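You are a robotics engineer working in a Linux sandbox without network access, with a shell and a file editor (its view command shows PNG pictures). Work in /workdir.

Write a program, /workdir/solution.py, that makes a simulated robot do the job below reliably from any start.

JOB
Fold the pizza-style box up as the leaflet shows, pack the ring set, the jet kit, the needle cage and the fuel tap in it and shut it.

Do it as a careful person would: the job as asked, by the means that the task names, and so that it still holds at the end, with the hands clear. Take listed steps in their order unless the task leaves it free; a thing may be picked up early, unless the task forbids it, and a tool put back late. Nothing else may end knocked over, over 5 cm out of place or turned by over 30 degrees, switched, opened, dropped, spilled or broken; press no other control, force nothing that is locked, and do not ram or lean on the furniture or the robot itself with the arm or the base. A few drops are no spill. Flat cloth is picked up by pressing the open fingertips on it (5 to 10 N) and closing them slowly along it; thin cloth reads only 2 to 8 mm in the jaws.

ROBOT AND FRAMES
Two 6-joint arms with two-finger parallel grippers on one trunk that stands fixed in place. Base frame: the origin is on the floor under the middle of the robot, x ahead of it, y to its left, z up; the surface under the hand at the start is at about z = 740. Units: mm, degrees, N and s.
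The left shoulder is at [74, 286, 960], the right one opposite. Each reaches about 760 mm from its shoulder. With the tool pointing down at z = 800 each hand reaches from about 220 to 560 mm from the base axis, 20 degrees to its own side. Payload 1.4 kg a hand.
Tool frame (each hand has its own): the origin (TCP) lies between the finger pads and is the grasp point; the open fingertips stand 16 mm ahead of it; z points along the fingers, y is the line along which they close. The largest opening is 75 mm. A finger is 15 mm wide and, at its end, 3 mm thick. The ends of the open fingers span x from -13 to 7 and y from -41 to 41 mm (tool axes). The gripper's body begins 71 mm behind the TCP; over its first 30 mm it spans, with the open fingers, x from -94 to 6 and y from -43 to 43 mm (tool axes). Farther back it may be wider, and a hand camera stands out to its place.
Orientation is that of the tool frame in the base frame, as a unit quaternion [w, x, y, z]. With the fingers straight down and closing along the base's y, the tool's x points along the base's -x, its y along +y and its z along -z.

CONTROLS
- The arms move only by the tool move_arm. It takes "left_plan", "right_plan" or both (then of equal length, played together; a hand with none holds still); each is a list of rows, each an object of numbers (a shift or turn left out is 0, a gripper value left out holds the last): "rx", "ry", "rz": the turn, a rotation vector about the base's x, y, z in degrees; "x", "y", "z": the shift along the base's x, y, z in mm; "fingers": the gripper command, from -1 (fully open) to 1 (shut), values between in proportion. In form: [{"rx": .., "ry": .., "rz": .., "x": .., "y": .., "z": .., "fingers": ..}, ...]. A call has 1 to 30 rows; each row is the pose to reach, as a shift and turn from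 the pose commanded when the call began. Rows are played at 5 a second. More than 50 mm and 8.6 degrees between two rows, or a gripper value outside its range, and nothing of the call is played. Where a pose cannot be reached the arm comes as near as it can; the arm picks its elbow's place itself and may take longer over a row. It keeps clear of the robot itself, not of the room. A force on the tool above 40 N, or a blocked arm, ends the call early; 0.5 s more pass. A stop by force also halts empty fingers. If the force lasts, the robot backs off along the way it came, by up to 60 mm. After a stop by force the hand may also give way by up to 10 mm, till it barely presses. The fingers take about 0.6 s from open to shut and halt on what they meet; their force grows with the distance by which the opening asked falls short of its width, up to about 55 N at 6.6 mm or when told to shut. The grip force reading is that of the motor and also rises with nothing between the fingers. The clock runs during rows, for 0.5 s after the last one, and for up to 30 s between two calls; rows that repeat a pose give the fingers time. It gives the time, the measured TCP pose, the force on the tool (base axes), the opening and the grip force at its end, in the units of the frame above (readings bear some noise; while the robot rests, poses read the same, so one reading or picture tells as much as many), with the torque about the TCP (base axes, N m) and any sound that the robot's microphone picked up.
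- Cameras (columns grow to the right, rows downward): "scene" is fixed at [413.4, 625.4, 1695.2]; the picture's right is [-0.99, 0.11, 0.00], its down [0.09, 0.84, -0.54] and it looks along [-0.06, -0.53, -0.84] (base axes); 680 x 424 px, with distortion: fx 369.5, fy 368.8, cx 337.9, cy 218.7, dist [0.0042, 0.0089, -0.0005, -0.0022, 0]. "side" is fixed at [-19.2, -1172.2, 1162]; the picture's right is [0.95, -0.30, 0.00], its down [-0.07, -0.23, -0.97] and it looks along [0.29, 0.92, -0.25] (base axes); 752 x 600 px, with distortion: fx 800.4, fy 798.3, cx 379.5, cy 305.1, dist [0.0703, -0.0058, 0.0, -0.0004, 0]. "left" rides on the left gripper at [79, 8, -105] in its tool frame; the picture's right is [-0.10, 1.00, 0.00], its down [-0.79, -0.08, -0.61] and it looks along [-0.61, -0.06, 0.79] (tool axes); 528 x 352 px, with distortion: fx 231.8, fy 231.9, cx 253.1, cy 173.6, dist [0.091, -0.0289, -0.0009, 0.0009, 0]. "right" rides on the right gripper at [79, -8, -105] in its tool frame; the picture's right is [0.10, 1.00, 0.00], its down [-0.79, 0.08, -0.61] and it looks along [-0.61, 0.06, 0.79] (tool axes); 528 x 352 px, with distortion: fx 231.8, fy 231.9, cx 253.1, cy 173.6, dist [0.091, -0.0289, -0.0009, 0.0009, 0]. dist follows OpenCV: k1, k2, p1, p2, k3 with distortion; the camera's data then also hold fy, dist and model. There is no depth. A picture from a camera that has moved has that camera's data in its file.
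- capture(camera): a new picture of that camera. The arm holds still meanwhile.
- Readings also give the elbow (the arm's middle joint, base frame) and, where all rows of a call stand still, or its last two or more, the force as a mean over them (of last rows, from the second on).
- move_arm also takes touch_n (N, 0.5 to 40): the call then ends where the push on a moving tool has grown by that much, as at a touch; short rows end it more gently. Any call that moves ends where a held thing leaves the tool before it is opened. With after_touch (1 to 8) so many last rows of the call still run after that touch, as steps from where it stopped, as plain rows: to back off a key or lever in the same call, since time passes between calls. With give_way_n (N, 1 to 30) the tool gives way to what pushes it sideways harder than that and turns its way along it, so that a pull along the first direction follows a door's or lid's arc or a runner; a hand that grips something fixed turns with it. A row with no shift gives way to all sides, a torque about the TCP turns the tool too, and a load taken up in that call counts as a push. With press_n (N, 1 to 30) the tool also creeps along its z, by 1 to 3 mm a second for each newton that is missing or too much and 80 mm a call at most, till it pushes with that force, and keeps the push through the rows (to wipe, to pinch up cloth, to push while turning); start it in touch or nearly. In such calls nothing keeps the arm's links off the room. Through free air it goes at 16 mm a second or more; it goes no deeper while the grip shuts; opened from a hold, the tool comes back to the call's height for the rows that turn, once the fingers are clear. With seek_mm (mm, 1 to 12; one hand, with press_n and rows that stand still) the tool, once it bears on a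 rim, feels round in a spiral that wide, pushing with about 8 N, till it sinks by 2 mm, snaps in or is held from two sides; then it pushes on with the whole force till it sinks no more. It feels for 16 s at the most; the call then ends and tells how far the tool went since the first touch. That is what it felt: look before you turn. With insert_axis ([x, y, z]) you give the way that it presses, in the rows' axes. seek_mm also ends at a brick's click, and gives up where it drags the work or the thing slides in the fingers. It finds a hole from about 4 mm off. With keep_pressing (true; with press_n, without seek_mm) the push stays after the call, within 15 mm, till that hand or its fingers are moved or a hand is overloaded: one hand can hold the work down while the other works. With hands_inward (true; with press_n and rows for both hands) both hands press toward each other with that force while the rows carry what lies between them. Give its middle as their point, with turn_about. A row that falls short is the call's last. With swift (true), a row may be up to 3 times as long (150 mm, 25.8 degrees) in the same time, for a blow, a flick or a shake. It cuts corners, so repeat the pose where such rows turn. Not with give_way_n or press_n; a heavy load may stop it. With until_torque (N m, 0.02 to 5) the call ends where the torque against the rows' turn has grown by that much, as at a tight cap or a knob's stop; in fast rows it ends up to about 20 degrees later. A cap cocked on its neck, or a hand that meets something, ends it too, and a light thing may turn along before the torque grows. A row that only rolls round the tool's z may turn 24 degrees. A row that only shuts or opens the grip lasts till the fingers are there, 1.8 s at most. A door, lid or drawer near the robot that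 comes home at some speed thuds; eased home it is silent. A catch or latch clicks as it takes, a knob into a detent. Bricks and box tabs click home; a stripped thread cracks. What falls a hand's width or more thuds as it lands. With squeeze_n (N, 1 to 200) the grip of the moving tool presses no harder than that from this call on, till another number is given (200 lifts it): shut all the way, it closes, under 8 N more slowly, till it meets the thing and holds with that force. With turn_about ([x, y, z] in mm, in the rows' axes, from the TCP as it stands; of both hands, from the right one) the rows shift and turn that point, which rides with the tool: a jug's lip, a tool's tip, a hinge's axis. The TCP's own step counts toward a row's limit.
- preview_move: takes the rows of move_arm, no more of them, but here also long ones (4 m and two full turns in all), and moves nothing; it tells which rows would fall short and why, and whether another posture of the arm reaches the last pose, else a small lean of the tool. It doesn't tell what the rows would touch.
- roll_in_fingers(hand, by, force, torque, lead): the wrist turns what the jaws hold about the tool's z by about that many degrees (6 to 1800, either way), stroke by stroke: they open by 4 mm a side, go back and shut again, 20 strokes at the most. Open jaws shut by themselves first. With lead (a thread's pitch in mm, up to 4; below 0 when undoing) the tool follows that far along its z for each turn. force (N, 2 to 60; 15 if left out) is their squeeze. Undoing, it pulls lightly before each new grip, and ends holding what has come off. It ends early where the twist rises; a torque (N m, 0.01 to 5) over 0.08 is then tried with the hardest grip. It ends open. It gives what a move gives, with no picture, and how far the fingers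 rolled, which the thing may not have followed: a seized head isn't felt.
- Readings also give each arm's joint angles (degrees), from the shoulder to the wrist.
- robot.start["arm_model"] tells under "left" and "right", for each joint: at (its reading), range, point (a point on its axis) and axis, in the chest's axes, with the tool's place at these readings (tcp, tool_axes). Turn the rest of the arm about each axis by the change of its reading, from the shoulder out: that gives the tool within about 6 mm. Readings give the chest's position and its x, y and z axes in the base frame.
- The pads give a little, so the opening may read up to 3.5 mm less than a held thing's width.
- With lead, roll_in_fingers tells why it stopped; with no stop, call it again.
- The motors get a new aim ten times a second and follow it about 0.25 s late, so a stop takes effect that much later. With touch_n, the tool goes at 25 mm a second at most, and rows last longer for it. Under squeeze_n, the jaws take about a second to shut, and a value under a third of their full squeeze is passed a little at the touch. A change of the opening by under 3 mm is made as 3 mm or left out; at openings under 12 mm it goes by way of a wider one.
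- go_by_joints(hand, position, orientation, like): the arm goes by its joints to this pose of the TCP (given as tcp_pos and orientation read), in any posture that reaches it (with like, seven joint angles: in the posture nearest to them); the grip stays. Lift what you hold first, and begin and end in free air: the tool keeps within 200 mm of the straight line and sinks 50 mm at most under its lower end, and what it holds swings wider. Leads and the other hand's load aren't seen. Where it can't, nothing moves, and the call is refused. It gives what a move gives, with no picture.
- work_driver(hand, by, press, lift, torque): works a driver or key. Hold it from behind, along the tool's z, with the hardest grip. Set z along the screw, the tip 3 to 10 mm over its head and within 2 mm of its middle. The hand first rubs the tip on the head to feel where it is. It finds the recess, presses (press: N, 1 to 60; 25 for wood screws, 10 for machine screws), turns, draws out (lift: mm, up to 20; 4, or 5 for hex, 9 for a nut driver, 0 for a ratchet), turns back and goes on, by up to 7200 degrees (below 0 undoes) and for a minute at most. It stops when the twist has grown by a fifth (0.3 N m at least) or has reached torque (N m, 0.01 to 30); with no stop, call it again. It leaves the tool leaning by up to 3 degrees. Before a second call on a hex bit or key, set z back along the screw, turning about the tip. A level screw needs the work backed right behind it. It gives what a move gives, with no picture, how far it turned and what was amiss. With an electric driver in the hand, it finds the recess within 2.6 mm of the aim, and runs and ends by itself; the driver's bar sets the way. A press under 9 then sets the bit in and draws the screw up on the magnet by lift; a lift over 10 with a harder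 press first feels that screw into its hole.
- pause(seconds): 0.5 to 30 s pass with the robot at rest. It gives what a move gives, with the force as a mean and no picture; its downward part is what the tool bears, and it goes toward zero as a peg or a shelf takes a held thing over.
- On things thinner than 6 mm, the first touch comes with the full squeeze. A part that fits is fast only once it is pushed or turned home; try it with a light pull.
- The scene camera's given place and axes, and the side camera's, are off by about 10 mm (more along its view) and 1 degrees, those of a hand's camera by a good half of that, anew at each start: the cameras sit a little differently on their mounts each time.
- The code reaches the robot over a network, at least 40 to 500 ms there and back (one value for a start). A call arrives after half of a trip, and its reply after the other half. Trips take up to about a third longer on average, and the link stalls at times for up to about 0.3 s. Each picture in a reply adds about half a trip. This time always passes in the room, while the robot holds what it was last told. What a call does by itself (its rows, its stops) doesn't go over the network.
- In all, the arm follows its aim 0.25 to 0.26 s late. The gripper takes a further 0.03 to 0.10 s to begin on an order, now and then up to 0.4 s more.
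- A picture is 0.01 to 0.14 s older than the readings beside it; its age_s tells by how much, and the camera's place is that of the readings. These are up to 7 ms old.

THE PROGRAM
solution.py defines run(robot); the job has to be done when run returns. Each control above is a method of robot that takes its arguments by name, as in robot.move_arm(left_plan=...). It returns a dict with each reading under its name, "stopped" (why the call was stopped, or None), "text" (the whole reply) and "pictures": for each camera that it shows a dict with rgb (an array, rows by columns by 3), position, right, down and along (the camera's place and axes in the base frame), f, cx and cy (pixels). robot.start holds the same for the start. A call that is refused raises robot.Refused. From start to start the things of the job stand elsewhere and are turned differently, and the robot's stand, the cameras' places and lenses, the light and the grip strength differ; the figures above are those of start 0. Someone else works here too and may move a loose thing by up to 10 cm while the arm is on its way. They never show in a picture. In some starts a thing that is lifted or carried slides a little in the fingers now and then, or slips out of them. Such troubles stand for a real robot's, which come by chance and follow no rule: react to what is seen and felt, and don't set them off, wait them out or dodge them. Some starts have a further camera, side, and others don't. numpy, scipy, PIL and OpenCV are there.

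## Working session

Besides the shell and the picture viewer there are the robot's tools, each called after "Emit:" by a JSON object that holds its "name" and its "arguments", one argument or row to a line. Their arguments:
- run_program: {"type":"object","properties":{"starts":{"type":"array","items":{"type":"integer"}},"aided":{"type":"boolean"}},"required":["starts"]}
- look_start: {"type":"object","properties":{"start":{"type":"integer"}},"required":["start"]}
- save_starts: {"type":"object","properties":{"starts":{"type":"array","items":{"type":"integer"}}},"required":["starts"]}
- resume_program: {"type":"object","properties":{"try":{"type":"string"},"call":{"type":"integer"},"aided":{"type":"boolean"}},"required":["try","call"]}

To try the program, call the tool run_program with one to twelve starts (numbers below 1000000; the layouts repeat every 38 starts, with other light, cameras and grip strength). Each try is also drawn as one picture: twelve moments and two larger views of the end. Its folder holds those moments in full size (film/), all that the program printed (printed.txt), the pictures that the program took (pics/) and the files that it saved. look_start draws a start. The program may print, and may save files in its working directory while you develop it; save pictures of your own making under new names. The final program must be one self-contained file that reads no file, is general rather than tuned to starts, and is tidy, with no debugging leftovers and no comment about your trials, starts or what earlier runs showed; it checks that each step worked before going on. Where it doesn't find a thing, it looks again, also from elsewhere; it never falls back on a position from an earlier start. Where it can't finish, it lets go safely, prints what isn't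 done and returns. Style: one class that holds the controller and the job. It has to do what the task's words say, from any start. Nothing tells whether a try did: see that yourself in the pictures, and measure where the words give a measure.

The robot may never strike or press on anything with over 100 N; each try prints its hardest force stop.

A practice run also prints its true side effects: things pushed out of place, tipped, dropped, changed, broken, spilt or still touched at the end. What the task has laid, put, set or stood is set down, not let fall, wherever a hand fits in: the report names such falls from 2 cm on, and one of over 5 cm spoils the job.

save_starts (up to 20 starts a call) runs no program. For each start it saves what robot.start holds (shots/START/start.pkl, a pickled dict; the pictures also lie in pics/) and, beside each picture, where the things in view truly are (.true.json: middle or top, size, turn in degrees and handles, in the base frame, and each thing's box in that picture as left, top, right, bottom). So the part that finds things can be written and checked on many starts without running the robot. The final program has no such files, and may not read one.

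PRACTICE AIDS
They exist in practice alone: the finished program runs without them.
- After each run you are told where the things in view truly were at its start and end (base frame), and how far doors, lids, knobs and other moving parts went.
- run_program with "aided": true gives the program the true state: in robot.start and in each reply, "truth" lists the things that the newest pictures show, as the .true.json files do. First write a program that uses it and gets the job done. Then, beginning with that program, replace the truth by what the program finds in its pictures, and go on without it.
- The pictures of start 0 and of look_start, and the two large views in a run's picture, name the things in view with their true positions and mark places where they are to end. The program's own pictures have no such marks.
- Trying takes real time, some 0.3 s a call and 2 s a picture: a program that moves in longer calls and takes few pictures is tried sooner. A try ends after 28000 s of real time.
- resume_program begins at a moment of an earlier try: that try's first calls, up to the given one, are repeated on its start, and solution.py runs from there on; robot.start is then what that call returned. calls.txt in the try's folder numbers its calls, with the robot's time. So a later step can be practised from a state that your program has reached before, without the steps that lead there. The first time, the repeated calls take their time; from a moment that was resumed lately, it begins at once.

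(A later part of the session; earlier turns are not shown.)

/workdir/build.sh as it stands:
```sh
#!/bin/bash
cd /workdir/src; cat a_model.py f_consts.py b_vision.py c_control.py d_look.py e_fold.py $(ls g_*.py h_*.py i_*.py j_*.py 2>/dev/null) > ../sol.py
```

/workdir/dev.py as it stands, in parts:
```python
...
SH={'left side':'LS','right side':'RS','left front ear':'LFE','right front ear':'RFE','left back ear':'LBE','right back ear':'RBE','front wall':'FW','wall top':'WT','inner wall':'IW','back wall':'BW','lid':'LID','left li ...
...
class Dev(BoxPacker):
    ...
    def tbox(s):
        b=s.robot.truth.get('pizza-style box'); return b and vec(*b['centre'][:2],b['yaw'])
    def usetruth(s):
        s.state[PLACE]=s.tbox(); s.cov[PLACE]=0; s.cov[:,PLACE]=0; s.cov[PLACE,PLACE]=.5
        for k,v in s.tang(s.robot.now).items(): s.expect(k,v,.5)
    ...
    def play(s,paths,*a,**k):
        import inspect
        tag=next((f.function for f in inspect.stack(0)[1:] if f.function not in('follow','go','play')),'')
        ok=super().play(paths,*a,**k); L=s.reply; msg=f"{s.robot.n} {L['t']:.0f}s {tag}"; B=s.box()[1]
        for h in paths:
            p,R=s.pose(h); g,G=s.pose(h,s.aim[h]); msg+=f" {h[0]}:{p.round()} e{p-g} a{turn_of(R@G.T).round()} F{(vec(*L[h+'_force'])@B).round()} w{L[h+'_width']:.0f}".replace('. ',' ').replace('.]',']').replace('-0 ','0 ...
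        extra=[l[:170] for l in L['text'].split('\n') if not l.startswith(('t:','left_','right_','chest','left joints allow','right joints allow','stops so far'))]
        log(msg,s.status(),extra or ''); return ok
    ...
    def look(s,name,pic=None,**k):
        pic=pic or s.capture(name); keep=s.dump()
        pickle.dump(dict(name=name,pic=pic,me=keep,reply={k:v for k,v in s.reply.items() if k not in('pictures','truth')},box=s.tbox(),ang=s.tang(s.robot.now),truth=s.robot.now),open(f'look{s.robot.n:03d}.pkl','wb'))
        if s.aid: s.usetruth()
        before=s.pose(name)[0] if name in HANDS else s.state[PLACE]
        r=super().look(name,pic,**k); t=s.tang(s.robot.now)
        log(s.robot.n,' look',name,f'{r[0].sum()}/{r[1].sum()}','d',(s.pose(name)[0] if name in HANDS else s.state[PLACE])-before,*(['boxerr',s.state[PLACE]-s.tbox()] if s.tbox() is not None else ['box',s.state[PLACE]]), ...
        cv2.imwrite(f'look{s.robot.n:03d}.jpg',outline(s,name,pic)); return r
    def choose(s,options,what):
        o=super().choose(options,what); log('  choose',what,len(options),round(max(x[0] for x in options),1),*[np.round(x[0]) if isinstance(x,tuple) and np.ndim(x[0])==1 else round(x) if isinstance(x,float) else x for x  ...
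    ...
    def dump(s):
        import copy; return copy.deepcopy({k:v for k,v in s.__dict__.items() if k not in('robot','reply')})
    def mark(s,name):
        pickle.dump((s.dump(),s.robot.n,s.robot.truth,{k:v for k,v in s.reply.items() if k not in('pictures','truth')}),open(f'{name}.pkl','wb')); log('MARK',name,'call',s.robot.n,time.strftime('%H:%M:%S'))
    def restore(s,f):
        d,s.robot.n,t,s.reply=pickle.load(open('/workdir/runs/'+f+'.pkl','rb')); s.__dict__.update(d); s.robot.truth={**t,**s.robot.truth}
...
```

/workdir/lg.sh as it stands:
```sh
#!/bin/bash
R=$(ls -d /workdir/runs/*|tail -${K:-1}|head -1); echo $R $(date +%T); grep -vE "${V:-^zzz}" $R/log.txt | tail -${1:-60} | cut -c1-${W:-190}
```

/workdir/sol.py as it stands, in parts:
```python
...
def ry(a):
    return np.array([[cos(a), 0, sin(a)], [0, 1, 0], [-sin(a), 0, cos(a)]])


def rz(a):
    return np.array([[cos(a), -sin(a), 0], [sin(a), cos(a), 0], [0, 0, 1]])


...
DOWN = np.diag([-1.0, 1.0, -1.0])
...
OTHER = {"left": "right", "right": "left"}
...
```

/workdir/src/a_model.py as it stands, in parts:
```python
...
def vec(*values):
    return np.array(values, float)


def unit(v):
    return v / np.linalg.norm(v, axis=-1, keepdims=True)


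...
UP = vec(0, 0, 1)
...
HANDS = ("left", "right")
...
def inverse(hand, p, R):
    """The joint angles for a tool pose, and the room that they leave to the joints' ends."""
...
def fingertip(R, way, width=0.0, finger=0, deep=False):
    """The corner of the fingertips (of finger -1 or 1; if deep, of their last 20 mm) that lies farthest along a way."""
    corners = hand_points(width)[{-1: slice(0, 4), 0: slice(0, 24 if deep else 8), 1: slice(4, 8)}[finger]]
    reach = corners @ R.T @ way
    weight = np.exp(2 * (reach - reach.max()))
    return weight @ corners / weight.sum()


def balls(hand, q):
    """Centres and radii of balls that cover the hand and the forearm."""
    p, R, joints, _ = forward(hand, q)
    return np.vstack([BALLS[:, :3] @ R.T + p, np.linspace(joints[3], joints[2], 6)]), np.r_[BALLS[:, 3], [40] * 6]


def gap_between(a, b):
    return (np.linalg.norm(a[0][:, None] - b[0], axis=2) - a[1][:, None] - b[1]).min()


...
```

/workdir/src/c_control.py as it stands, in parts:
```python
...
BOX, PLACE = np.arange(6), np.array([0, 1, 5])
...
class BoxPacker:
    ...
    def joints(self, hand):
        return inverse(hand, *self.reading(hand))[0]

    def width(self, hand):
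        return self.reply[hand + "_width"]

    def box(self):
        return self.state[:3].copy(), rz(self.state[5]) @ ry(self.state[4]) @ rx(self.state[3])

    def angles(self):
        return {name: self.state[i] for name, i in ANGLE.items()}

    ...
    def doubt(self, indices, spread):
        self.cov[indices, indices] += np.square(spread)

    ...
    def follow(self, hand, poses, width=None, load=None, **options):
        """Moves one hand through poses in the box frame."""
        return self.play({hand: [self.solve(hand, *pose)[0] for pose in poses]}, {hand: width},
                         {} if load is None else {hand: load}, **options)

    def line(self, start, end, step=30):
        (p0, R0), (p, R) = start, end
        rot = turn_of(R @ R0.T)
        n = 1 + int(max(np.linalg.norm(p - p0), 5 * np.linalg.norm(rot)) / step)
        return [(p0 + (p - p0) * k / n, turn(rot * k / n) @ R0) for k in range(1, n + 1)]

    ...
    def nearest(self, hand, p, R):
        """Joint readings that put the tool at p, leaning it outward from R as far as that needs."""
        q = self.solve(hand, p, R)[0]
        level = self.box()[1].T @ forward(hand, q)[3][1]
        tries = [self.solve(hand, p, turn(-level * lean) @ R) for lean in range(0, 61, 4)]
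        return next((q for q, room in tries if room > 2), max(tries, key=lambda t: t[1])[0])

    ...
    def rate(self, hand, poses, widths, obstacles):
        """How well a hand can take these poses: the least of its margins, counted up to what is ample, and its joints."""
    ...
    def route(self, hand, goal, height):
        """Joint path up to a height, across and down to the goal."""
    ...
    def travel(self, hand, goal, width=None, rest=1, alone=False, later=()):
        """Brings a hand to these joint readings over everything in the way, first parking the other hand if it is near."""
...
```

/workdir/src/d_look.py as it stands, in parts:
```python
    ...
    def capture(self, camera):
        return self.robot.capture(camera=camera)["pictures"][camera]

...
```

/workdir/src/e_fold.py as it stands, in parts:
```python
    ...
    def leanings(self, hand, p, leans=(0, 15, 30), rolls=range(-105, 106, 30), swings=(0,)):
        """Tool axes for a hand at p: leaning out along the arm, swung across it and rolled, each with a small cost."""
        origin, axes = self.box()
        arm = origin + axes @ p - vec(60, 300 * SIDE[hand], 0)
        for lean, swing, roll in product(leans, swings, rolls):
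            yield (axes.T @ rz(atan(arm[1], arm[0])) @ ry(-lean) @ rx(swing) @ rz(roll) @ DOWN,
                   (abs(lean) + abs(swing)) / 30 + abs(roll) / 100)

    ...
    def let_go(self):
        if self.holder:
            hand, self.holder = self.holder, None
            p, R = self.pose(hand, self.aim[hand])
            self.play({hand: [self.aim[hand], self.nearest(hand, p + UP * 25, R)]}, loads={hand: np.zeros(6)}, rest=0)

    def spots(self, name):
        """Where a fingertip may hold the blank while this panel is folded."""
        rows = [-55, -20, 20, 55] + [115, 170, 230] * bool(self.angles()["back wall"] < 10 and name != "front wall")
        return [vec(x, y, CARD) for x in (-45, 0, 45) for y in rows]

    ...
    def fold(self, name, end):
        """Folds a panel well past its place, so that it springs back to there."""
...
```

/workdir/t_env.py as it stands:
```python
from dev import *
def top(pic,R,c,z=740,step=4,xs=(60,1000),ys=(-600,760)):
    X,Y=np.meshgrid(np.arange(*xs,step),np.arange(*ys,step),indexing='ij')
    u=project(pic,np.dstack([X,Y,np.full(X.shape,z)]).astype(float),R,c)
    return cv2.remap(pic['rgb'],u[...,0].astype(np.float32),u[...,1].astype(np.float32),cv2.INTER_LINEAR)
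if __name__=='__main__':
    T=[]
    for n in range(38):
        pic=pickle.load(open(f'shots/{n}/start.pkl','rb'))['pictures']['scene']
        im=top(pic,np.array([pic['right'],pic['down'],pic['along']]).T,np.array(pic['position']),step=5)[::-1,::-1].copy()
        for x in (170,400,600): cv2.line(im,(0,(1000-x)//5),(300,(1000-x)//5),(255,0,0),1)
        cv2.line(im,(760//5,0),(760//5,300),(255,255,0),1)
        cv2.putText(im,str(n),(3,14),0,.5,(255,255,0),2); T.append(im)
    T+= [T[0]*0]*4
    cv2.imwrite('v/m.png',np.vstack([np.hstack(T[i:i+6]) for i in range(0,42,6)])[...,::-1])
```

View /workdir/v/m.png

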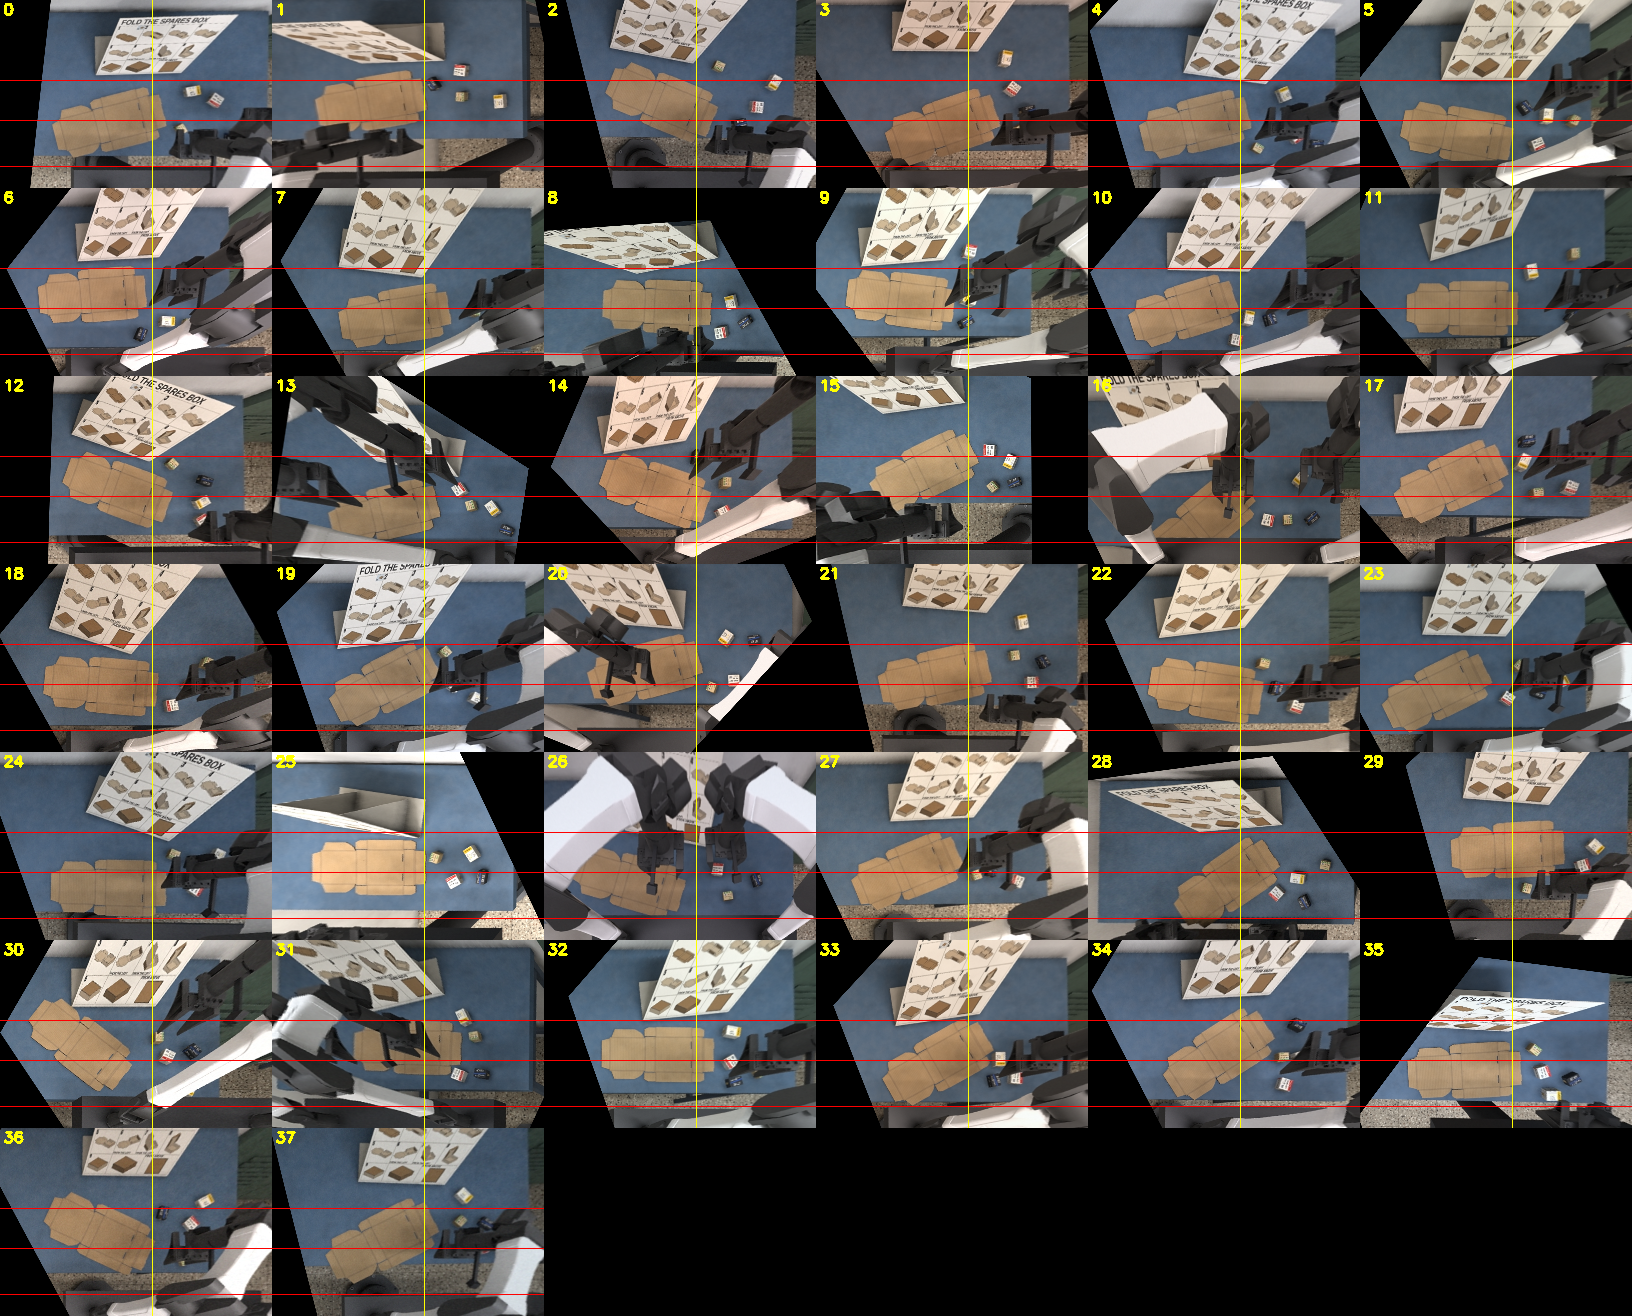

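```bash
cd /workdir
cat >> src/e_fold.py <<'E'

    def drag(self, shift):
        """Slides the flat blank by a fingertip; the shift is in the base frame."""
        self.let_go()
        step, obstacles = self.box()[1].T @ vec(*shift, 0), [self.obstacles()]
        options = []
        for hand, spot in product(HANDS, self.spots("floor")):
            for R, cost in self.leanings(hand, spot):
                p = spot - R @ fingertip(R, -UP)
                score, path = self.rate(hand, [(p, R), (p + step, R)], 0, obstacles)
                if score > 2:
                    options.append((score - cost - np.linalg.norm(spot[:2] - (0, 40)) / 30 - abs(path[0] - self.aim[hand]).max() / 30, (hand, (p, R), path)))
        hand, (p, R), path = self.choose(options, "slide the blank")
        self.travel(hand, self.nearest(hand, p + UP * 16, R), 0, rest=0, later=path)
        tip, way = fingertip(R, -UP), self.line((p, R), (p + step, R), 15)
        loads = [np.r_[-UP * f, tip] for f in (0, 4, 8)] + [np.r_[unit(step) * 4 - UP * 8, tip]] * len(way) + [np.r_[-UP * 4, tip], np.zeros(6)]
        self.follow(hand, [(p + UP * 8, R), (p, R), (p, R)] + way + [way[-1]] * 2 + [(p + step + UP * z, R) for z in (25, 60)], load=loads, free=True)
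        self.state[:2] += shift
        self.doubt(PLACE, (8, 8, 3))
        self.look(hand)
E
./build.sh; cat > solution.py <<'E'
import sys; sys.path.insert(0,'/workdir')
from dev import *
def run(robot):
    s=Dev(robot); s.restore('017_start7/cal'); s.chunk=3; s.usetruth()
    for n in ('right side','left side'):
        for i in range(2):
            if s.angles()[n]<70: s.fold(n,148)
        s.mark(SH[n])
        if n=='right side': s.drag((55,-35)); s.mark('dragged')
    for n in ('left front ear','right front ear'):
        s.fold(n,150); s.mark(SH[n])
E
python3 sim.py 7 2>&1 | grep -v "^[0-9]* fold " | cut -c1-170 | tail -40
```

```text
start 07:22:59
strokes [56, 0]
choose reach the right side with both hands 56 33.6 left [-49. -20. 20.] 60 238
3 travel left 10 [-21. 343. 190.] [-23. -6. 120. 51. 84. -22.] room 14 gap 290 clr 137
7 travel right 16 [-49. -20. 36.] [56. 34. 115. 1. 93. -41.] room 18 gap 234 clr 36
9 team right 5 [-49. -20. 20.] [56. 36. 116. -2. 93. -41.] room 41 gap 250 clr 20
fold right side left -30 [[-0.34, -0.93, -0.13], [-0.87, 0.36, -0.33], [0.35, 0.0, -0.94]]
13 travel left 16 [155. 39. 27.] [8. 64. 61. 56. 69. 87.] room 12 gap 141 clr 26
MARK RS
26 let_go right 2 [-49. -20. 45.] [56. 32. 115. 3. 93. -41.] room 41 gap 103 clr 20
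choose slide the blank 517 9.4 right [-2. 53. 20.]
30 travel left 14 [-21. 343. 190.] [-23. -6. 120. 51. 84. -22.] room 23 gap 112 clr 33
32 travel right 8 [-2. 53. 36.] [55. 49. 85. 16. 91. -14.] room 24 gap 168 clr 36
36 drag right 12 [46. 9. 80.] [47. 46. 80. 25. 87. -20.] room 23 gap 186 clr 19
MARK dragged
strokes [58, 40]
choose reach the left side with both hands 63 31.3 right [43. 118. 20.] 60 375
39 travel right 14 [-208. -401. 190.] [-23. -6. 120. 51. 84. -22.] room 23 gap 218 clr 56
42 travel left 10 [43. 118. 36.] [15. 33. 115. 3. 72. -20.] room 39 gap 476 clr 22
44 team left 5 [43. 118. 20.] [15. 36. 116. -0. 72. -20.] room 41 gap 484 clr 18
fold left side right 30 [[0.1, -0.98, 0.19], [-0.79, 0.04, 0.61], [-0.6, -0.21, -0.77]]
48 travel right 16 [-154. 21. 27.] [52. 27. 134. -17. 71. -43.] room 41 gap 125 clr 27
MARK LS
strokes [38, 33]
choose reach the left front ear with both hands 36 37.9 right 107 286
fold left front ear right 0 [[-0.89, 0.35, -0.3], [0.29, 0.93, 0.23], [0.36, 0.12, -0.93]]
65 travel right 20 [-131. -124. 66.] [22. 43. 93. 58. 73. 30.] room 20 gap 105 clr 15
MARK LFE
strokes [6, 20]
choose reach the right front ear with both hands 21 38.3 right 89 219
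fold right front ear right 0 [[-0.77, 0.33, 0.54], [0.49, 0.85, 0.18], [-0.41, 0.41, -0.82]]
79 travel right 11 [117. -124. 61.] [20. 51. 78. 16. 85. 38.] room 5 gap 141 clr 12
MARK RFE
 19.671645641326904
```

Emit:
{"name": "resume_program", "arguments": {
  "try": "017_start7",
  "call": 5,
  "aided": true
}}

```text
start 7: the program ran to its end; ended at 164 s after 81 calls; force stops 4, the hardest at 42 N; side effects: po box is still touched; po box back is still touched; picture: runs/020_start7/film.png
truly, at the start (base frame, mm): pizza-style box middle [380.0, 66.0, 741.0], turned 10.0 degrees; ring set middle [274.0, -379.0, 749.0], turned 7.0 degrees; pizza-style box inside top [379.0, 67.0, 743.0], turned 10.0 degrees; jet kit middle [302.0, -273.0, 750.0], turned 102.0 degrees; needle cage middle [389.0, -245.0, 750.0], turned -100.0 degrees; fuel tap middle [463.0, -367.0, 750.0], turned -101.0 degrees; pizza-style box left side middle [270.0, 47.0, 741.0], turned to 0.0 degrees (shut 90.0, open 0.0); pizza-style box left front ear middle [289.0, -69.0, 741.0], turned to -0.0 degrees (shut 90.0, open 0.0); pizza-style box front wall middle [399.0, -49.0, 741.0], turned to -0.0 degrees (shut 90.0, open 0.0); pizza-style box wall top middle [403.0, -77.0, 741.0], turned to -0.0 degrees (shut 90.0, open 0.0); pizza-style box inner wall middle [408.0, -104.0, 741.0], turned to 0.0 degrees (shut 90.0, open 0.0); pizza-style box left back ear middle [251.0, 161.0, 741.0], turned to 0.0 degrees (shut 90.0, open 0.0); pizza-style box back wall middle [360.0, 180.0, 741.0], turned to -0.0 degrees (shut 90.0, open 0.0); pizza-style box right side middle [489.0, 84.0, 741.0], turned to 0.0 degrees (shut 90.0, open 0.0); pizza-style box right front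 ear middle [508.0, -32.0, 741.0], turned to -0.0 degrees (shut 90.0, open 0.0); pizza-style box right back ear middle [470.0, 198.0, 741.0], turned to 0.0 degrees (shut 90.0, open 0.0)
truly, at the end (base frame, mm): pizza-style box middle [417.0, 63.0, 741.0], turned 13.0 degrees; ring set middle [274.0, -379.0, 749.0], turned 7.0 degrees; pizza-style box inside top [416.0, 65.0, 743.0], turned 13.0 degrees; jet kit middle [302.0, -273.0, 750.0], turned 102.0 degrees; needle cage middle [389.0, -245.0, 750.0], turned -100.0 degrees; fuel tap middle [463.0, -367.0, 750.0], turned -101.0 degrees; pizza-style box back wall middle [391.0, 177.0, 741.0], turned to 0.0 degrees (shut 90.0, open 0.0); pizza-style box right back ear middle [499.0, 200.0, 742.0], turned to 0.5 degrees (shut 90.0, open 0.0); pizza-style box right side middle [525.0, 88.0, 742.0], turned to 0.5 degrees (shut 90.0, open 0.0); pizza-style box right front ear middle [551.0, -27.0, 742.0], turned to 1.2 degrees (shut 90.0, open 0.0); pizza-style box lid middle [367.0, 285.0, 741.0], turned to -0.0 degrees (shut 90.0, open 0.0); pizza-style box right lid wing middle [465.0, 310.0, 742.0], turned to 0.0 degrees (shut 90.0, open 0.0); pizza-style box wall top middle [448.0, -78.0, 742.0], turned to -0.0 degrees (shut 90.0, open 0.0); pizza-style box front wall middle [442.0, -50.0, 742.0], turned to 0.0 degrees (shut 90.0, open 0.0); pizza-style box inner wall middle [454.0, -104.0, 742.0], turned to -0.0 degrees (shut 90.0, open 0.0); pizza-style box left back ear middle [283.0, 152.0, 742.0], turned to 0.6 degrees (shut 90.0, open 0.0)
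truly, parts that move: pizza-style box left side turns from 90 (shut) to 0 (open) degrees: 0 at the start, 0 to 0.6 on the way, 0.1 at the end; pizza-style box left front ear turns from 90 (shut) to 0 (open) degrees: -0 at the start, -0 to 0.2 on the way, 0 at the end; pizza-style box front wall turns from 90 (shut) to 0 (open) degrees: -0 at the start, -0 to 0.1 on the way, 0 at the end; pizza-style box wall top turns from 90 (shut) to 0 (open) degrees: -0 at the start, -0 to -0 on the way, -0 at the end; pizza-style box inner wall turns from 90 (shut) to 0 (open) degrees: 0 at the start, 0 to 0 on the way, -0 at the end; pizza-style box left back ear turns from 90 (shut) to 0 (open) degrees: 0 at the start, 0 to 0.6 on the way, 0.6 at the end; pizza-style box back wall turns from 90 (shut) to 0 (open) degrees: -0 at the start, -0 to 0.1 on the way, 0 at the end; pizza-style box right side turns from 90 (shut) to 0 (open) degrees: 0 at the start, 0 to 1.1 on the way, 0.5 at the end
```

```bash
cd /workdir && ./lg.sh 110
```

```text
/workdir/runs/020_start7 07:29:54
start 07:24:31
strokes [30, 0]
choose reach the right side with both hands 30 30.6 left [-51. -54. 19.] 59 360
6 15s travel r:[-57 -63 30] e[-5.7 -8.4 -4.9] a[-2 2 0] F[2 1 2] w0 | 380 66 10
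7 17s team r:[-61 -63 13] e[-9.4 -9.2 -5.9] a[-1 1 -1] F[-2 -2 24] w0 | 380 66 10
fold right side left -30 [[-0.58, 0.82, 0.06], [0.71, 0.53, -0.47], [-0.41, -0.22, -0.88]]
8 20s travel l:[147 35 27] e[-5.6 0.1 -2.8] a[0 0 -1] F[1 0 2] w0 | 380 66 10
9 look left 81/122 d [-1.9 1.2 1.7] boxerr [0.1 -0. -0.3] | 380 66 10
10 22s fold l:[144 36 18] e[-4.4 1 1.9] a[0 1 0] F[5 -1 4] w0 | 380 66 10
11 24s fold l:[136 35 18] e[-4.4 0.2 1.4] a[0 1 1] F[12 -2 3] w0 | 380 66 10
12 25s fold l:[106 37 28] e[-32.2 2.6 -6.3] a[2 7 0] F[8 -3 -2] w0 | 380 66 10
13 27s fold l:[108 35 54] e[-14.4 0.4 -1.2] a[0 4 0] F[9 -2 -2] w0 | 380 66 10
14 28s fold l:[69 32 46] e[-28.9 3.4 -9.3] a[1 7 0] F[7 -3 -2] w0 | 380 66 10
15 29s fold l:[36 45 35] e[-40.3 10.1 -17.3] a[3 9 0] F[8 -2 -3] w0 | 380 66 10
16 31s fold l:[23 50 20] e[-36.2 15.6 -19 ] a[4 8 0] F[7 -1 -2] w0 | 380 66 10
17 33s fold l:[109 29 108] e[1.8 -0.6 2.3] a[0 -1 0] F[-1 -1 -3] w0 | 380 66 10
18 look left 128/157 d [-2.7 2.6 -0.6] boxerr [-0. -0. -0.] | 380 66 10
strokes [24, 0]
choose reach the right side with both hands 24 32.4 left 54 352
fold right side left -30 [[-0.09, 0.99, 0.06], [0.88, 0.11, -0.46], [-0.47, 0.01, -0.88]]
19 38s travel l:[148 35 27] e[-2.5 2.1 -5.3] a[1 1 0] F[1 0 2] w0 | 380 66 10
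20 look left 65/114 d [2.5 -0.3 2.5] boxerr [-0.1 0. -0.2] | 380 66 10
21 40s fold l:[146 34 20] e[-0.6 0.8 1.9] a[0 1 0] F[7 -2 3] w0 | 380 66 10
22 42s fold l:[135 34 19] e[-3.7 1.1 1.1] a[0 1 1] F[11 0 3] w0 | 380 66 10
23 43s fold l:[122 35 32] e[-13.6 1.7 -4.1] a[1 3 1] F[7 -2 -2] w0 | 380 66 10
24 44s fold l:[107 33 57] e[-12.9 1.2 0.6] a[0 4 0] F[9 -4 -2] w0 | 380 66 10
25 46s fold l:[65 32 47] e[-30.1 5.3 -9.2] a[1 7 0] F[7 -2 -3] w0 | 380 66 10
26 47s fold l:[33 43 35] e[-40.1 10.4 -17.8] a[3 9 0] F[8 -3 -2] w0 | 380 66 10
27 49s fold l:[19 51 21] e[-38.3 18.7 -18.7] a[4 9 1] F[5 0 7] w0 | 380 66 10
28 52s fold l:[111 26 112] e[6.5 -1.7 5.5] a[-1 -1 0] F[-2 -1 -2] w0 | 380 66 10
29 look left 118/148 d [-3. -0.7 -2.3] boxerr [0. 0. -0.] | 380 66 10
MARK RS call 29 07:25:57
30 54s let_go r:[-47 -51 49] e[4.5 3.6 5.2] a[1 -1 0] F[0 0 -3] w0 | 380 66 10
choose slide the blank 750 10.3 left [0. 54. 19.]
31 59s travel r:[-154 -448 192] e[5.5 -3.1 1.5] a[-1 -1 1] F[0 0 -3] w0 | 380 66 10
32 61s travel l:[-7 57 31] e[-6.6 3.1 -4.1] a[1 2 0] F[1 -1 2] w0 | 380 66 10
33 65s drag l:[51 9 81] e[2.5 -1 1.3] a[0 -1 -1] F[-1 -1 -3] w0 | 422 42 10
34 look left 127/181 d [0.9 -1.6 -1. ] boxerr [-0.1 0. 0.3] | 422 42 10
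MARK dragged call 34 07:26:19
strokes [50, 21]
choose reach the left side with both hands 37 34.3 right [45. 58. 19.] 59 259
35 72s travel l:[38 61 33] e[-6.5 3.4 -2.7] a[0 2 0] F[2 -1 1] w0 | 422 42 10
36 74s team l:[44 58 16] e[-0.3 0.8 -3.8] a[0 0 0] F[0 1 20] w0 | 422 42 10
fold left side right 0 [[0.08, -0.98, 0.2], [-0.79, 0.06, 0.61], [-0.6, -0.21, -0.77]]
37 79s travel r:[-158 -15 22] e[-3.6 -5.7 -3.9] a[-1 1 0] F[1 0 3] w0 | 422 42 10
38 look right 72/145 d [2.1 -3.5 1.4] boxerr [-0. 0. -0.1] | 422 42 10
39 81s fold r:[-155 -17 18] e[-4.5 -7.6 5.5] a[0 2 0] F[-11 -12 24] w0 | 422 42 10
40 82s fold r:[-138 -17 20] e[0 0 0] a[0 0 0] F[1 1 2] w0 | 427 42 12 ['stopped in row 3 (right hand): the force on the tool passed its limit at 40 N (the readings are from after the stop); 
41 84s fold r:[-115 -3 56] e[24.3 6.5 25.6] a[3 -6 -1] F[0 0 -2] w0 | 427 42 12
42 85s fold r:[-109 -2 71] e[14.5 7.3 20.3] a[3 -5 -1] F[-2 1 -4] w0 | 427 42 12
43 87s fold r:[-80 -7 67] e[18 0.8 15 ] a[1 -5 -1] F[-7 -3 1] w0 | 427 42 12
44 88s fold r:[-67 -12 55] e[10.9 -6.7 3.8] a[-1 -4 -2] F[-6 -2 1] w0 | 427 42 12
45 90s fold r:[-65 -20 26] e[-4 -15 -11.9] a[-3 0 -2] F[-6 -2 2] w0 | 427 42 12
46 92s fold r:[-113 -4 106] e[-7.7 -1.2 4.3] a[1 0 0] F[0 -1 -3] w0 | 427 42 12
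47 look right 150/205 d [-3.6 -2. -5. ] boxerr [-0.1 -0. -0.5] | 427 42 12
strokes [56, 27]
choose reach the left side with both hands 44 35.0 right 56 270
fold left side right 0 [[0.06, -0.97, 0.22], [-0.8, 0.09, 0.6], [-0.6, -0.21, -0.77]]
48 99s travel r:[-169 -24 15] e[-14.9 -13 -10 ] a[-3 4 0] F[-2 -5 14] w0 | 427 42 12
49 look right 64/138 d [3.6 -0.5 2.6] boxerr [-0.2 0.1 -0.4] | 427 42 12
50 101s fold r:[-167 -24 14] e[-16.7 -13.1 2.8] a[-2 5 -1] F[-14 -16 33] w0 | 427 42 12
51 102s fold r:[-165 -24 18] e[0 0 0] a[0 0 0] F[0 -1 8] w0 | 427 42 12 ['stopped in row 3 (right hand): the force on the tool passed its limit at 42 N (the readings are from after the stop)
52 103s fold r:[-154 -21 19] e[0 0 0] a[0 0 0] F[0 0 -2] w0 | 427 42 12 ['stopped in row 3 (right hand): the force on the tool passed its limit at 40 N (the readings are from after the stop)
53 105s fold r:[-105 -4 69] e[18.2 6.3 19.6] a[2 -5 -1] F[-2 1 -4] w0 | 427 42 12
54 106s fold r:[-77 -8 67] e[21 1 16.2] a[1 -5 -1] F[-7 -3 1] w0 | 427 42 12
55 108s fold r:[-63 -12 56] e[14.7 -6.9 5.1] a[-1 -3 -1] F[-6 -2 2] w0 | 427 42 12
56 109s fold r:[-62 -19 26] e[-0.8 -13.9 -12.3] a[-3 0 -2] F[-6 -2 3] w0 | 427 42 12
57 112s fold r:[-106 -14 102] e[-2.1 -1.4 5.4] a[0 1 0] F[0 -1 -4] w0 | 427 42 12
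58 look right 146/209 d [-2.1 -0.5 -2.8] boxerr [-0. -0. -0.3] | 427 42 12
MARK LS call 58 07:27:45
strokes [3, 24]
choose reach the left front ear with both hands 24 36.6 right [-44. 115. 19.] 78 240
59 117s let_go l:[42 57 36] e[-0.3 0.6 -8.8] a[0 0 0] F[0 0 -4] w0 | 427 42 12
60 120s travel l:[-49 120 35] e[-5 5.3 -0.2] a[1 2 0] F[2 0 1] w0 | 427 42 12
61 122s team l:[-46 118 17] e[-2.1 3.7 -2.3] a[1 0 0] F[1 1 21] w0 | 427 42 12
fold left front ear right 0 [[-0.95, 0.28, -0.09], [0.24, 0.91, 0.34], [0.18, 0.3, -0.94]]
62 126s travel r:[-116 -166 20] e[-10.7 -0.1 -8.2] a[2 1 0] F[0 1 2] w0 | 427 42 12
63 look right 170/212 d [9. 4.6 3.6] boxerr [-0.3 -0.3 -0.4] | 427 42 12
64 128s fold r:[-108 -161 18] e[-3.2 1.3 3.9] a[1 0 0] F[-1 0 13] w0 | 427 42 12
65 130s fold r:[-106 -152 19] e[-1.1 2.2 5 ] a[2 1 -1] F[-7 -8 10] w0 | 427 42 12
66 131s fold r:[-105 -138 35] e[0.3 12.7 0.5] a[3 0 -1] F[0 -1 -3] w0 | 427 42 12
67 132s fold r:[-106 -127 58] e[-1.6 5.1 -0.2] a[3 0 0] F[-1 -2 -3] w0 | 427 42 12
68 134s fold r:[-109 -100 50] e[-4.1 2.5 -2.8] a[2 0 0] F[-8 -2 2] w0 | 427 42 12
69 135s fold r:[-109 -78 47] e[-3.3 3.3 -2.4] a[1 0 0] F[-7 -2 2] w0 | 426 42 12
70 137s fold r:[-117 -64 31] e[-5.8 -0.9 -6 ] a[1 1 0] F[0 -2 3] w0 | 426 42 12
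71 139s fold r:[-106 -108 101] e[-1.8 1.4 -0.6] a[1 -1 0] F[0 0 -3] w0 | 426 42 12
72 look right 204/236 d [-1.6 1.1 -4.4] boxerr [-0. -0.1 0. ] | 426 42 12
MARK LFE call 72 07:28:34
strokes [0, 13]
choose reach the right front ear with both hands 13 36.3 right [46. 115. 19.] 65 225
73 144s let_go l:[-39 113 47] e[4.1 -1.9 2.2] a[-1 -1 0] F[-1 1 -3] w0 | 427 42 12
74 146s travel l:[42 117 36] e[-3.6 2.3 0.5] a[1 1 0] F[1 0 1] w0 | 427 42 12
75 148s team l:[44 115 19] e[0 0 0] a[0 0 0] F[-1 -1 0] w0 | 426 43 12 ['stopped in row 4 (left hand): the force on the tool passed its limit at 40 N (the readings are from after the stop); 
fold right front ear right 0 [[-0.83, -0.09, 0.55], [0.01, 0.99, 0.17], [-0.55, 0.15, -0.82]]
76 150s travel r:[97 -162 22] e[-4.5 -0.2 -4.2] a[0 1 0] F[1 1 2] w0 | 426 43 12
77 look right 92/107 d [2.6 1.8 2.3] boxerr [-0.1 -0. -0.2] | 426 43 12
78 152s fold r:[103 -161 17] e[1.6 -2.5 4.4] a[0 -1 0] F[-6 -3 8] w0 | 426 43 12
79 154s fold r:[98 -125 18] e[-3.6 25.4 5.6] a[3 0 2] F[-5 -3 2] w0 | 417 62 12
80 155s fold r:[106 -122 42] e[5 24.8 9.2] a[3 -2 2] F[-1 -2 -3] w0 | 417 63 13
81 157s fold r:[109 -123 63] e[7.3 5.3 6.2] a[1 -2 1] F[-1 -1 -3] w0 | 417 63 13
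82 158s fold r:[107 -91 61] e[5.6 7.1 9 ] a[1 -2 1] F[1 -1 4] w0 | 417 63 13
83 160s fold r:[110 -70 57] e[2.5 7.5 4.5] a[1 -1 1] F[-10 -4 2] w0 | 417 63 13
84 161s fold r:[106 -60 37] e[-1.4 1.3 -1.2] a[0 0 0] F[-10 -4 2] w0 | 417 63 13
85 164s fold r:[115 -106 118] e[7.7 1.7 10.2] a[0 -2 0] F[-1 0 -2] w0 | 417 63 13
86 look right 50/62 d [-2.8 -1.2 -5.5] boxerr [0.1 0.1 -0.2] | 417 63 13
MARK RFE call 86 07:29:18
```

```bash
cd /workdir
cat > solution.py <<'E'
import sys; sys.path.insert(0,'/workdir')
from dev import *
def run(robot):
    s=Dev(robot); s.leaflet=vec(575,220,740),rz(-7)@ry(36),(vec(0,-210,0),vec(150,210,330)); s.usetruth()
    rng=np.random.default_rng(1); D=[]; ob=[s.obstacles()]
    cm=s.commands
    def spy(hand,path,loads,rows):
        r=cm(hand,path,loads,rows); D.append(dict(h=hand,q0=s.joints(hand),cmd=np.array([inverse(hand,*p)[0] for p in r]),path=np.array(path))); return r
    s.commands=spy
    def mv(h,path,pic):
        s.play({h:path},rest=int(rng.integers(0,3))); d=D[-1]; d['q']=s.joints(h); d['F']=s.reply[h+'_force']; d['T']=s.reply[h+'_torque']; d['raw']=s.reply[h+'_joint angles']; d['stop']=s.adrift[h]
        if pic: d['pic']=s.capture(h); d['w']=s.width(h); d['box']=s.tbox()
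        pickle.dump(D,open('id.pkl','wb'))
    for h in HANDS:
        for k in range(7):
            while True:
                p=vec(rng.uniform(-60,70),rng.uniform(-110,60) if h=='right' else rng.uniform(-60,220),rng.uniform(60,110))
                R=next(s.leanings(h,p,(rng.uniform(0,28),),(rng.uniform(-90,90),),(rng.uniform(-15,15),)))[0]
                sc,P=s.rate(h,[(p,R)],75,ob)
                if sc>11 and gap_between(balls(h,P[0]),balls(OTHER[h],s.aim[OTHER[h]]))>90: break
            mv(h,s.route(h,P[0],0)[0],True)
            for j in range(3):
                q=s.joints(h)+rng.choice([-1,1],6)*rng.uniform(.3,1,6)*vec(1.5,1.5,1.5,2.5,2.5,3)
                mv(h,list(np.linspace(s.joints(h),q,3)[1:]),j<2)
        if h=='left':
            o,a=s.box(); mv(h,s.route(h,s.nearest(h,(vec(300,400,930)-o)@a,a.T@ry(-15)@DOWN),150)[0],False)
E
```

```text
(no output)
```

Emit:
{"name": "run_program", "arguments": {
  "starts": [7,3],
  "aided": true
}}

```text
start 7: the program ran to its end; ended at 122 s after 99 calls; force stops 0; side effects: none; picture: runs/021_start7/film.png
truly, at the start (base frame, mm): pizza-style box middle [380.0, 66.0, 741.0], turned 10.0 degrees; ring set middle [274.0, -379.0, 749.0], turned 7.0 degrees; pizza-style box inside top [379.0, 67.0, 743.0], turned 10.0 degrees; jet kit middle [302.0, -273.0, 750.0], turned 102.0 degrees; needle cage middle [389.0, -245.0, 750.0], turned -100.0 degrees; fuel tap middle [463.0, -367.0, 750.0], turned -101.0 degrees; pizza-style box left side middle [270.0, 47.0, 741.0], turned to 0.0 degrees (shut 90.0, open 0.0); pizza-style box left front ear middle [289.0, -69.0, 741.0], turned to -0.0 degrees (shut 90.0, open 0.0); pizza-style box front wall middle [399.0, -49.0, 741.0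], turned to -0.0 degrees (shut 90.0, open 0.0); pizza-style box wall top middle [403.0, -77.0, 741.0], turned to -0.0 degrees (shut 90.0, open 0.0); pizza-style box inner wall middle [408.0, -104.0, 741.0], turned to 0.0 degrees (shut 90.0, open 0.0); pizza-style box left back ear middle [251.0, 161.0, 741.0], turned to 0.0 degrees (shut 90.0, open 0.0); pizza-style box back wall middle [360.0, 180.0, 741.0], turned to -0.0 degrees (shut 90.0, open 0.0); pizza-style box right side middle [489.0, 84.0, 741.0], turned to 0.0 degrees (shut 90.0, open 0.0); pizza-style box right front ear middle [508.0, -32.0, 741.0], turned to -0.0 degrees (shut 90.0, open 0.0); pizza-style box right back ear middle [470.0, 198.0, 741.0], turned to 0.0 degrees (shut 90.0, open 0.0)
truly, at the end (base frame, mm): pizza-style box middle [380.0, 66.0, 741.0], turned 10.0 degrees; ring set middle [274.0, -379.0, 749.0], turned 7.0 degrees; pizza-style box inside top [379.0, 67.0, 743.0], turned 10.0 degrees; jet kit middle [302.0, -273.0, 750.0], turned 102.0 degrees; needle cage middle [389.0, -245.0, 750.0], turned -100.0 degrees; fuel tap middle [463.0, -367.0, 750.0], turned -101.0 degrees; pizza-style box left side middle [270.0, 47.0, 741.0], turned to 0.0 degrees (shut 90.0, open 0.0); pizza-style box front wall middle [399.0, -49.0, 741.0], turned to -0.0 degrees (shut 90.0, open 0.0); pizza-style box left front ear middle [289.0, -69.0, 741.0], turned to -0.0 degrees (shut 90.0, open 0.0); pizza-style box wall top middle [403.0, -77.0, 741.0], turned to -0.0 degrees (shut 90.0, open 0.0); pizza-style box inner wall middle [408.0, -104.0, 741.0], turned to 0.0 degrees (shut 90.0, open 0.0); pizza-style box back wall middle [360.0, 180.0, 741.0], turned to -0.0 degrees (shut 90.0,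 open 0.0); pizza-style box right side middle [489.0, 84.0, 741.0], turned to 0.0 degrees (shut 90.0, open 0.0); pizza-style box left back ear middle [251.0, 161.0, 741.0], turned to 0.0 degrees (shut 90.0, open 0.0); pizza-style box lid flap middle [324.0, 395.0, 741.0], turned to 0.0 degrees (shut 90.0, open 0.0); pizza-style box right front ear middle [508.0, -32.0, 741.0], turned to -0.0 degrees (shut 90.0, open 0.0)
truly, parts that move: pizza-style box left side turns from 90 (shut) to 0 (open) degrees: 0 at the start, 0 to 0 on the way, 0 at the end; pizza-style box left front ear turns from 90 (shut) to 0 (open) degrees: -0 at the start, -0 to -0 on the way, -0 at the end; pizza-style box front wall turns from 90 (shut) to 0 (open) degrees: -0 at the start, -0 to -0 on the way, -0 at the end; pizza-style box wall top turns from 90 (shut) to 0 (open) degrees: -0 at the start, -0 to -0 on the way, -0 at the end; pizza-style box inner wall turns from 90 (shut) to 0 (open) degrees: 0 at the start, 0 to 0 on the way, 0 at the end; pizza-style box left back ear turns from 90 (shut) to 0 (open) degrees: 0 at the start, 0 to 0 on the way, 0 at the end; pizza-style box back wall turns from 90 (shut) to 0 (open) degrees: -0 at the start, -0 to -0 on the way, -0 at the end; pizza-style box right side turns from 90 (shut) to 0 (open) degrees: 0 at the start, 0 to 0 on the way, 0 at the end

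start 3: the program ran to its end; ended at 102 s after 99 calls; force stops 0; side effects: none; picture: runs/021_start3/film.png
truly, at the start (base frame, mm): pizza-style box middle [387.0, 59.0, 741.0], turned 18.0 degrees; ring set middle [549.0, -201.0, 749.0], turned 53.0 degrees; pizza-style box inside top [386.0, 60.0, 743.0], turned 18.0 degrees; jet kit middle [442.0, -275.0, 750.0], turned -79.0 degrees; needle cage middle [357.0, -241.0, 750.0], turned -58.0 degrees; fuel tap middle [695.0, -167.0, 750.0], turned 169.0 degrees; pizza-style box left side middle [281.0, 24.0, 741.0], turned to 0.0 degrees (shut 90.0, open 0.0); pizza-style box left back ear middle [245.0, 135.0, 741.0], turned to 0.0 degrees (shut 90.0, open 0.0); pizza-style box left front ear middle [317.0, -87.0, 741.0], turned to -0.0 degrees (shut 90.0, open 0.0); pizza-style box back wall middle [351.0, 169.0, 741.0], turned to -0.0 degrees (shut 90.0, open 0.0); pizza-style box front wall middle [423.0, -52.0, 741.0], turned to -0.0 degrees (shut 90.0, open 0.0); pizza-style box inner wall middle [440.0, -104.0, 741.0], turned to -0.0 degrees (shut 90.0, open 0.0); pizza-style box wall top middle [431.0, -78.0, 741.0], turned to -0.0 degrees (shut 90.0, open 0.0); pizza-style box left lid wing middle [219.0, 247.0, 741.0], turned to 0.0 degrees (shut 90.0, open 0.0); pizza-style box right side middle [492.0, 93.0, 741.0], turned to -0.0 degrees (shut 90.0, open 0.0); pizza-style box lid middle [316.0, 275.0, 741.0], turned to -0.0 degrees (shut 90.0, open 0.0)
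truly, at the end (base frame, mm): pizza-style box middle [387.0, 59.0, 741.0], turned 18.0 degrees; ring set middle [549.0, -201.0, 749.0], turned 53.0 degrees; pizza-style box inside top [386.0, 60.0, 743.0], turned 18.0 degrees; jet kit middle [442.0, -275.0, 750.0], turned -79.0 degrees; needle cage middle [357.0, -241.0, 750.0], turned -58.0 degrees; fuel tap middle [695.0, -167.0, 750.0], turned 169.0 degrees; pizza-style box left side middle [281.0, 24.0, 741.0], turned to 0.0 degrees (shut 90.0, open 0.0); pizza-style box front wall middle [423.0, -52.0, 741.0], turned to -0.0 degrees (shut 90.0, open 0.0); pizza-style box left front ear middle [317.0, -87.0, 741.0], turned to -0.0 degrees (shut 90.0, open 0.0); pizza-style box wall top middle [431.0, -78.0, 741.0], turned to -0.0 degrees (shut 90.0, open 0.0); pizza-style box inner wall middle [440.0, -104.0, 741.0], turned to -0.0 degrees (shut 90.0, open 0.0); pizza-style box back wall middle [351.0, 169.0, 741.0], turned to -0.0 degrees (shut 90.0, open 0.0); pizza-style box left back ear middle [245.0, 135.0, 741.0], turned to 0.0 degrees (shut 90.0, open 0.0); pizza-style box right side middle [492.0, 93.0, 741.0], turned to -0.0 degrees (shut 90.0, open 0.0); pizza-style box lid flap middle [283.0, 376.0, 741.0], turned to 0.0 degrees (shut 90.0, open 0.0); pizza-style box right front ear middle [529.0, -19.0, 741.0], turned to -0.0 degrees (shut 90.0, open 0.0)
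truly, parts that move: pizza-style box left side turns from 90 (shut) to 0 (open) degrees: 0 at the start, 0 to 0 on the way, 0 at the end; pizza-style box left back ear turns from 90 (shut) to 0 (open) degrees: 0 at the start, 0 to 0 on the way, 0 at the end; pizza-style box left front ear turns from 90 (shut) to 0 (open) degrees: -0 at the start, -0 to -0 on the way, -0 at the end; pizza-style box back wall turns from 90 (shut) to 0 (open) degrees: -0 at the start, -0 to -0 on the way, -0 at the end; pizza-style box front wall turns from 90 (shut) to 0 (open) degrees: -0 at the start, -0 to -0 on the way, -0 at the end; pizza-style box inner wall turns from 90 (shut) to 0 (open) degrees: -0 at the start, -0 to -0 on the way, -0 at the end; pizza-style box wall top turns from 90 (shut) to 0 (open) degrees: -0 at the start, -0 to -0 on the way, -0 at the end; pizza-style box left lid wing turns from 90 (shut) to 0 (open) degrees: 0 at the start, 0 to 0 on the way, 0 at the end
```

```bash
cd /workdir; ls -d runs/02*; for r in runs/021* runs/022*; do head -1 $r/log.txt; stat -c %y $r/id.pkl; done; K=2 ./lg.sh 12
```

```text
runs/020_start7
runs/021_start3
runs/021_start7
start 07:32:42
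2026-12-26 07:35:10.349005374 +0000
start 07:32:43
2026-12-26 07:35:24.565004766 +0000
/workdir/runs/021_start3 07:35:37
79 83s mv r:[-6 10 76] e[-0.3 -0.7 0.9] a[0 0 0] F[-9 -6 0] w75 | 387 59 18
81 84s mv r:[-14 17 65] e[0.6 -0.8 0.8] a[0 0 -1] F[0 0 4] w75 | 387 59 18
83 86s mv r:[0 20 76] e[0 0.5 -1.5] a[0 0 0] F[4 2 -2] w75 | 387 59 18
85 87s mv r:[-14 12 60] e[0.3 0 0.3] a[0 0 0] F[1 0 2] w75 | 387 59 18
86 89s mv r:[59 -111 66] e[-1.6 -1.3 -2 ] a[0 0 -1] F[-1 0 -4] w75 | 387 59 18
88 91s mv r:[72 -124 64] e[-2.6 1.8 0.8] a[0 0 0] F[-9 -1 1] w75 | 387 59 18
90 92s mv r:[60 -120 63] e[-1.7 -0.7 -0.3] a[0 0 0] F[10 2 -1] w75 | 387 59 18
92 94s mv r:[71 -134 71] e[-2.4 0.6 -1.3] a[0 1 0] F[0 1 -3] w75 | 387 59 18
93 98s mv r:[-33 -15 99] e[-0.4 -0.2 0.1] a[1 0 0] F[6 4 -2] w75 | 387 59 18
95 99s mv r:[-40 -28 89] e[-1.8 0.8 -0.9] a[0 0 0] F[-2 0 2] w75 | 387 59 18
97 101s mv r:[-48 -25 79] e[-0.7 -2.8 -2 ] a[0 0 0] F[-5 -6 1] w75 | 387 59 18
99 102s mv r:[-54 -18 65] e[-0.1 -2.5 -0.9] a[0 0 0] F[0 0 3] w75 | 387 59 18head: cannot open 'runs/022*/log.txt' for reading: No such file or directory
stat: cannot statx 'runs/022*/id.pkl': No such file or directory
```

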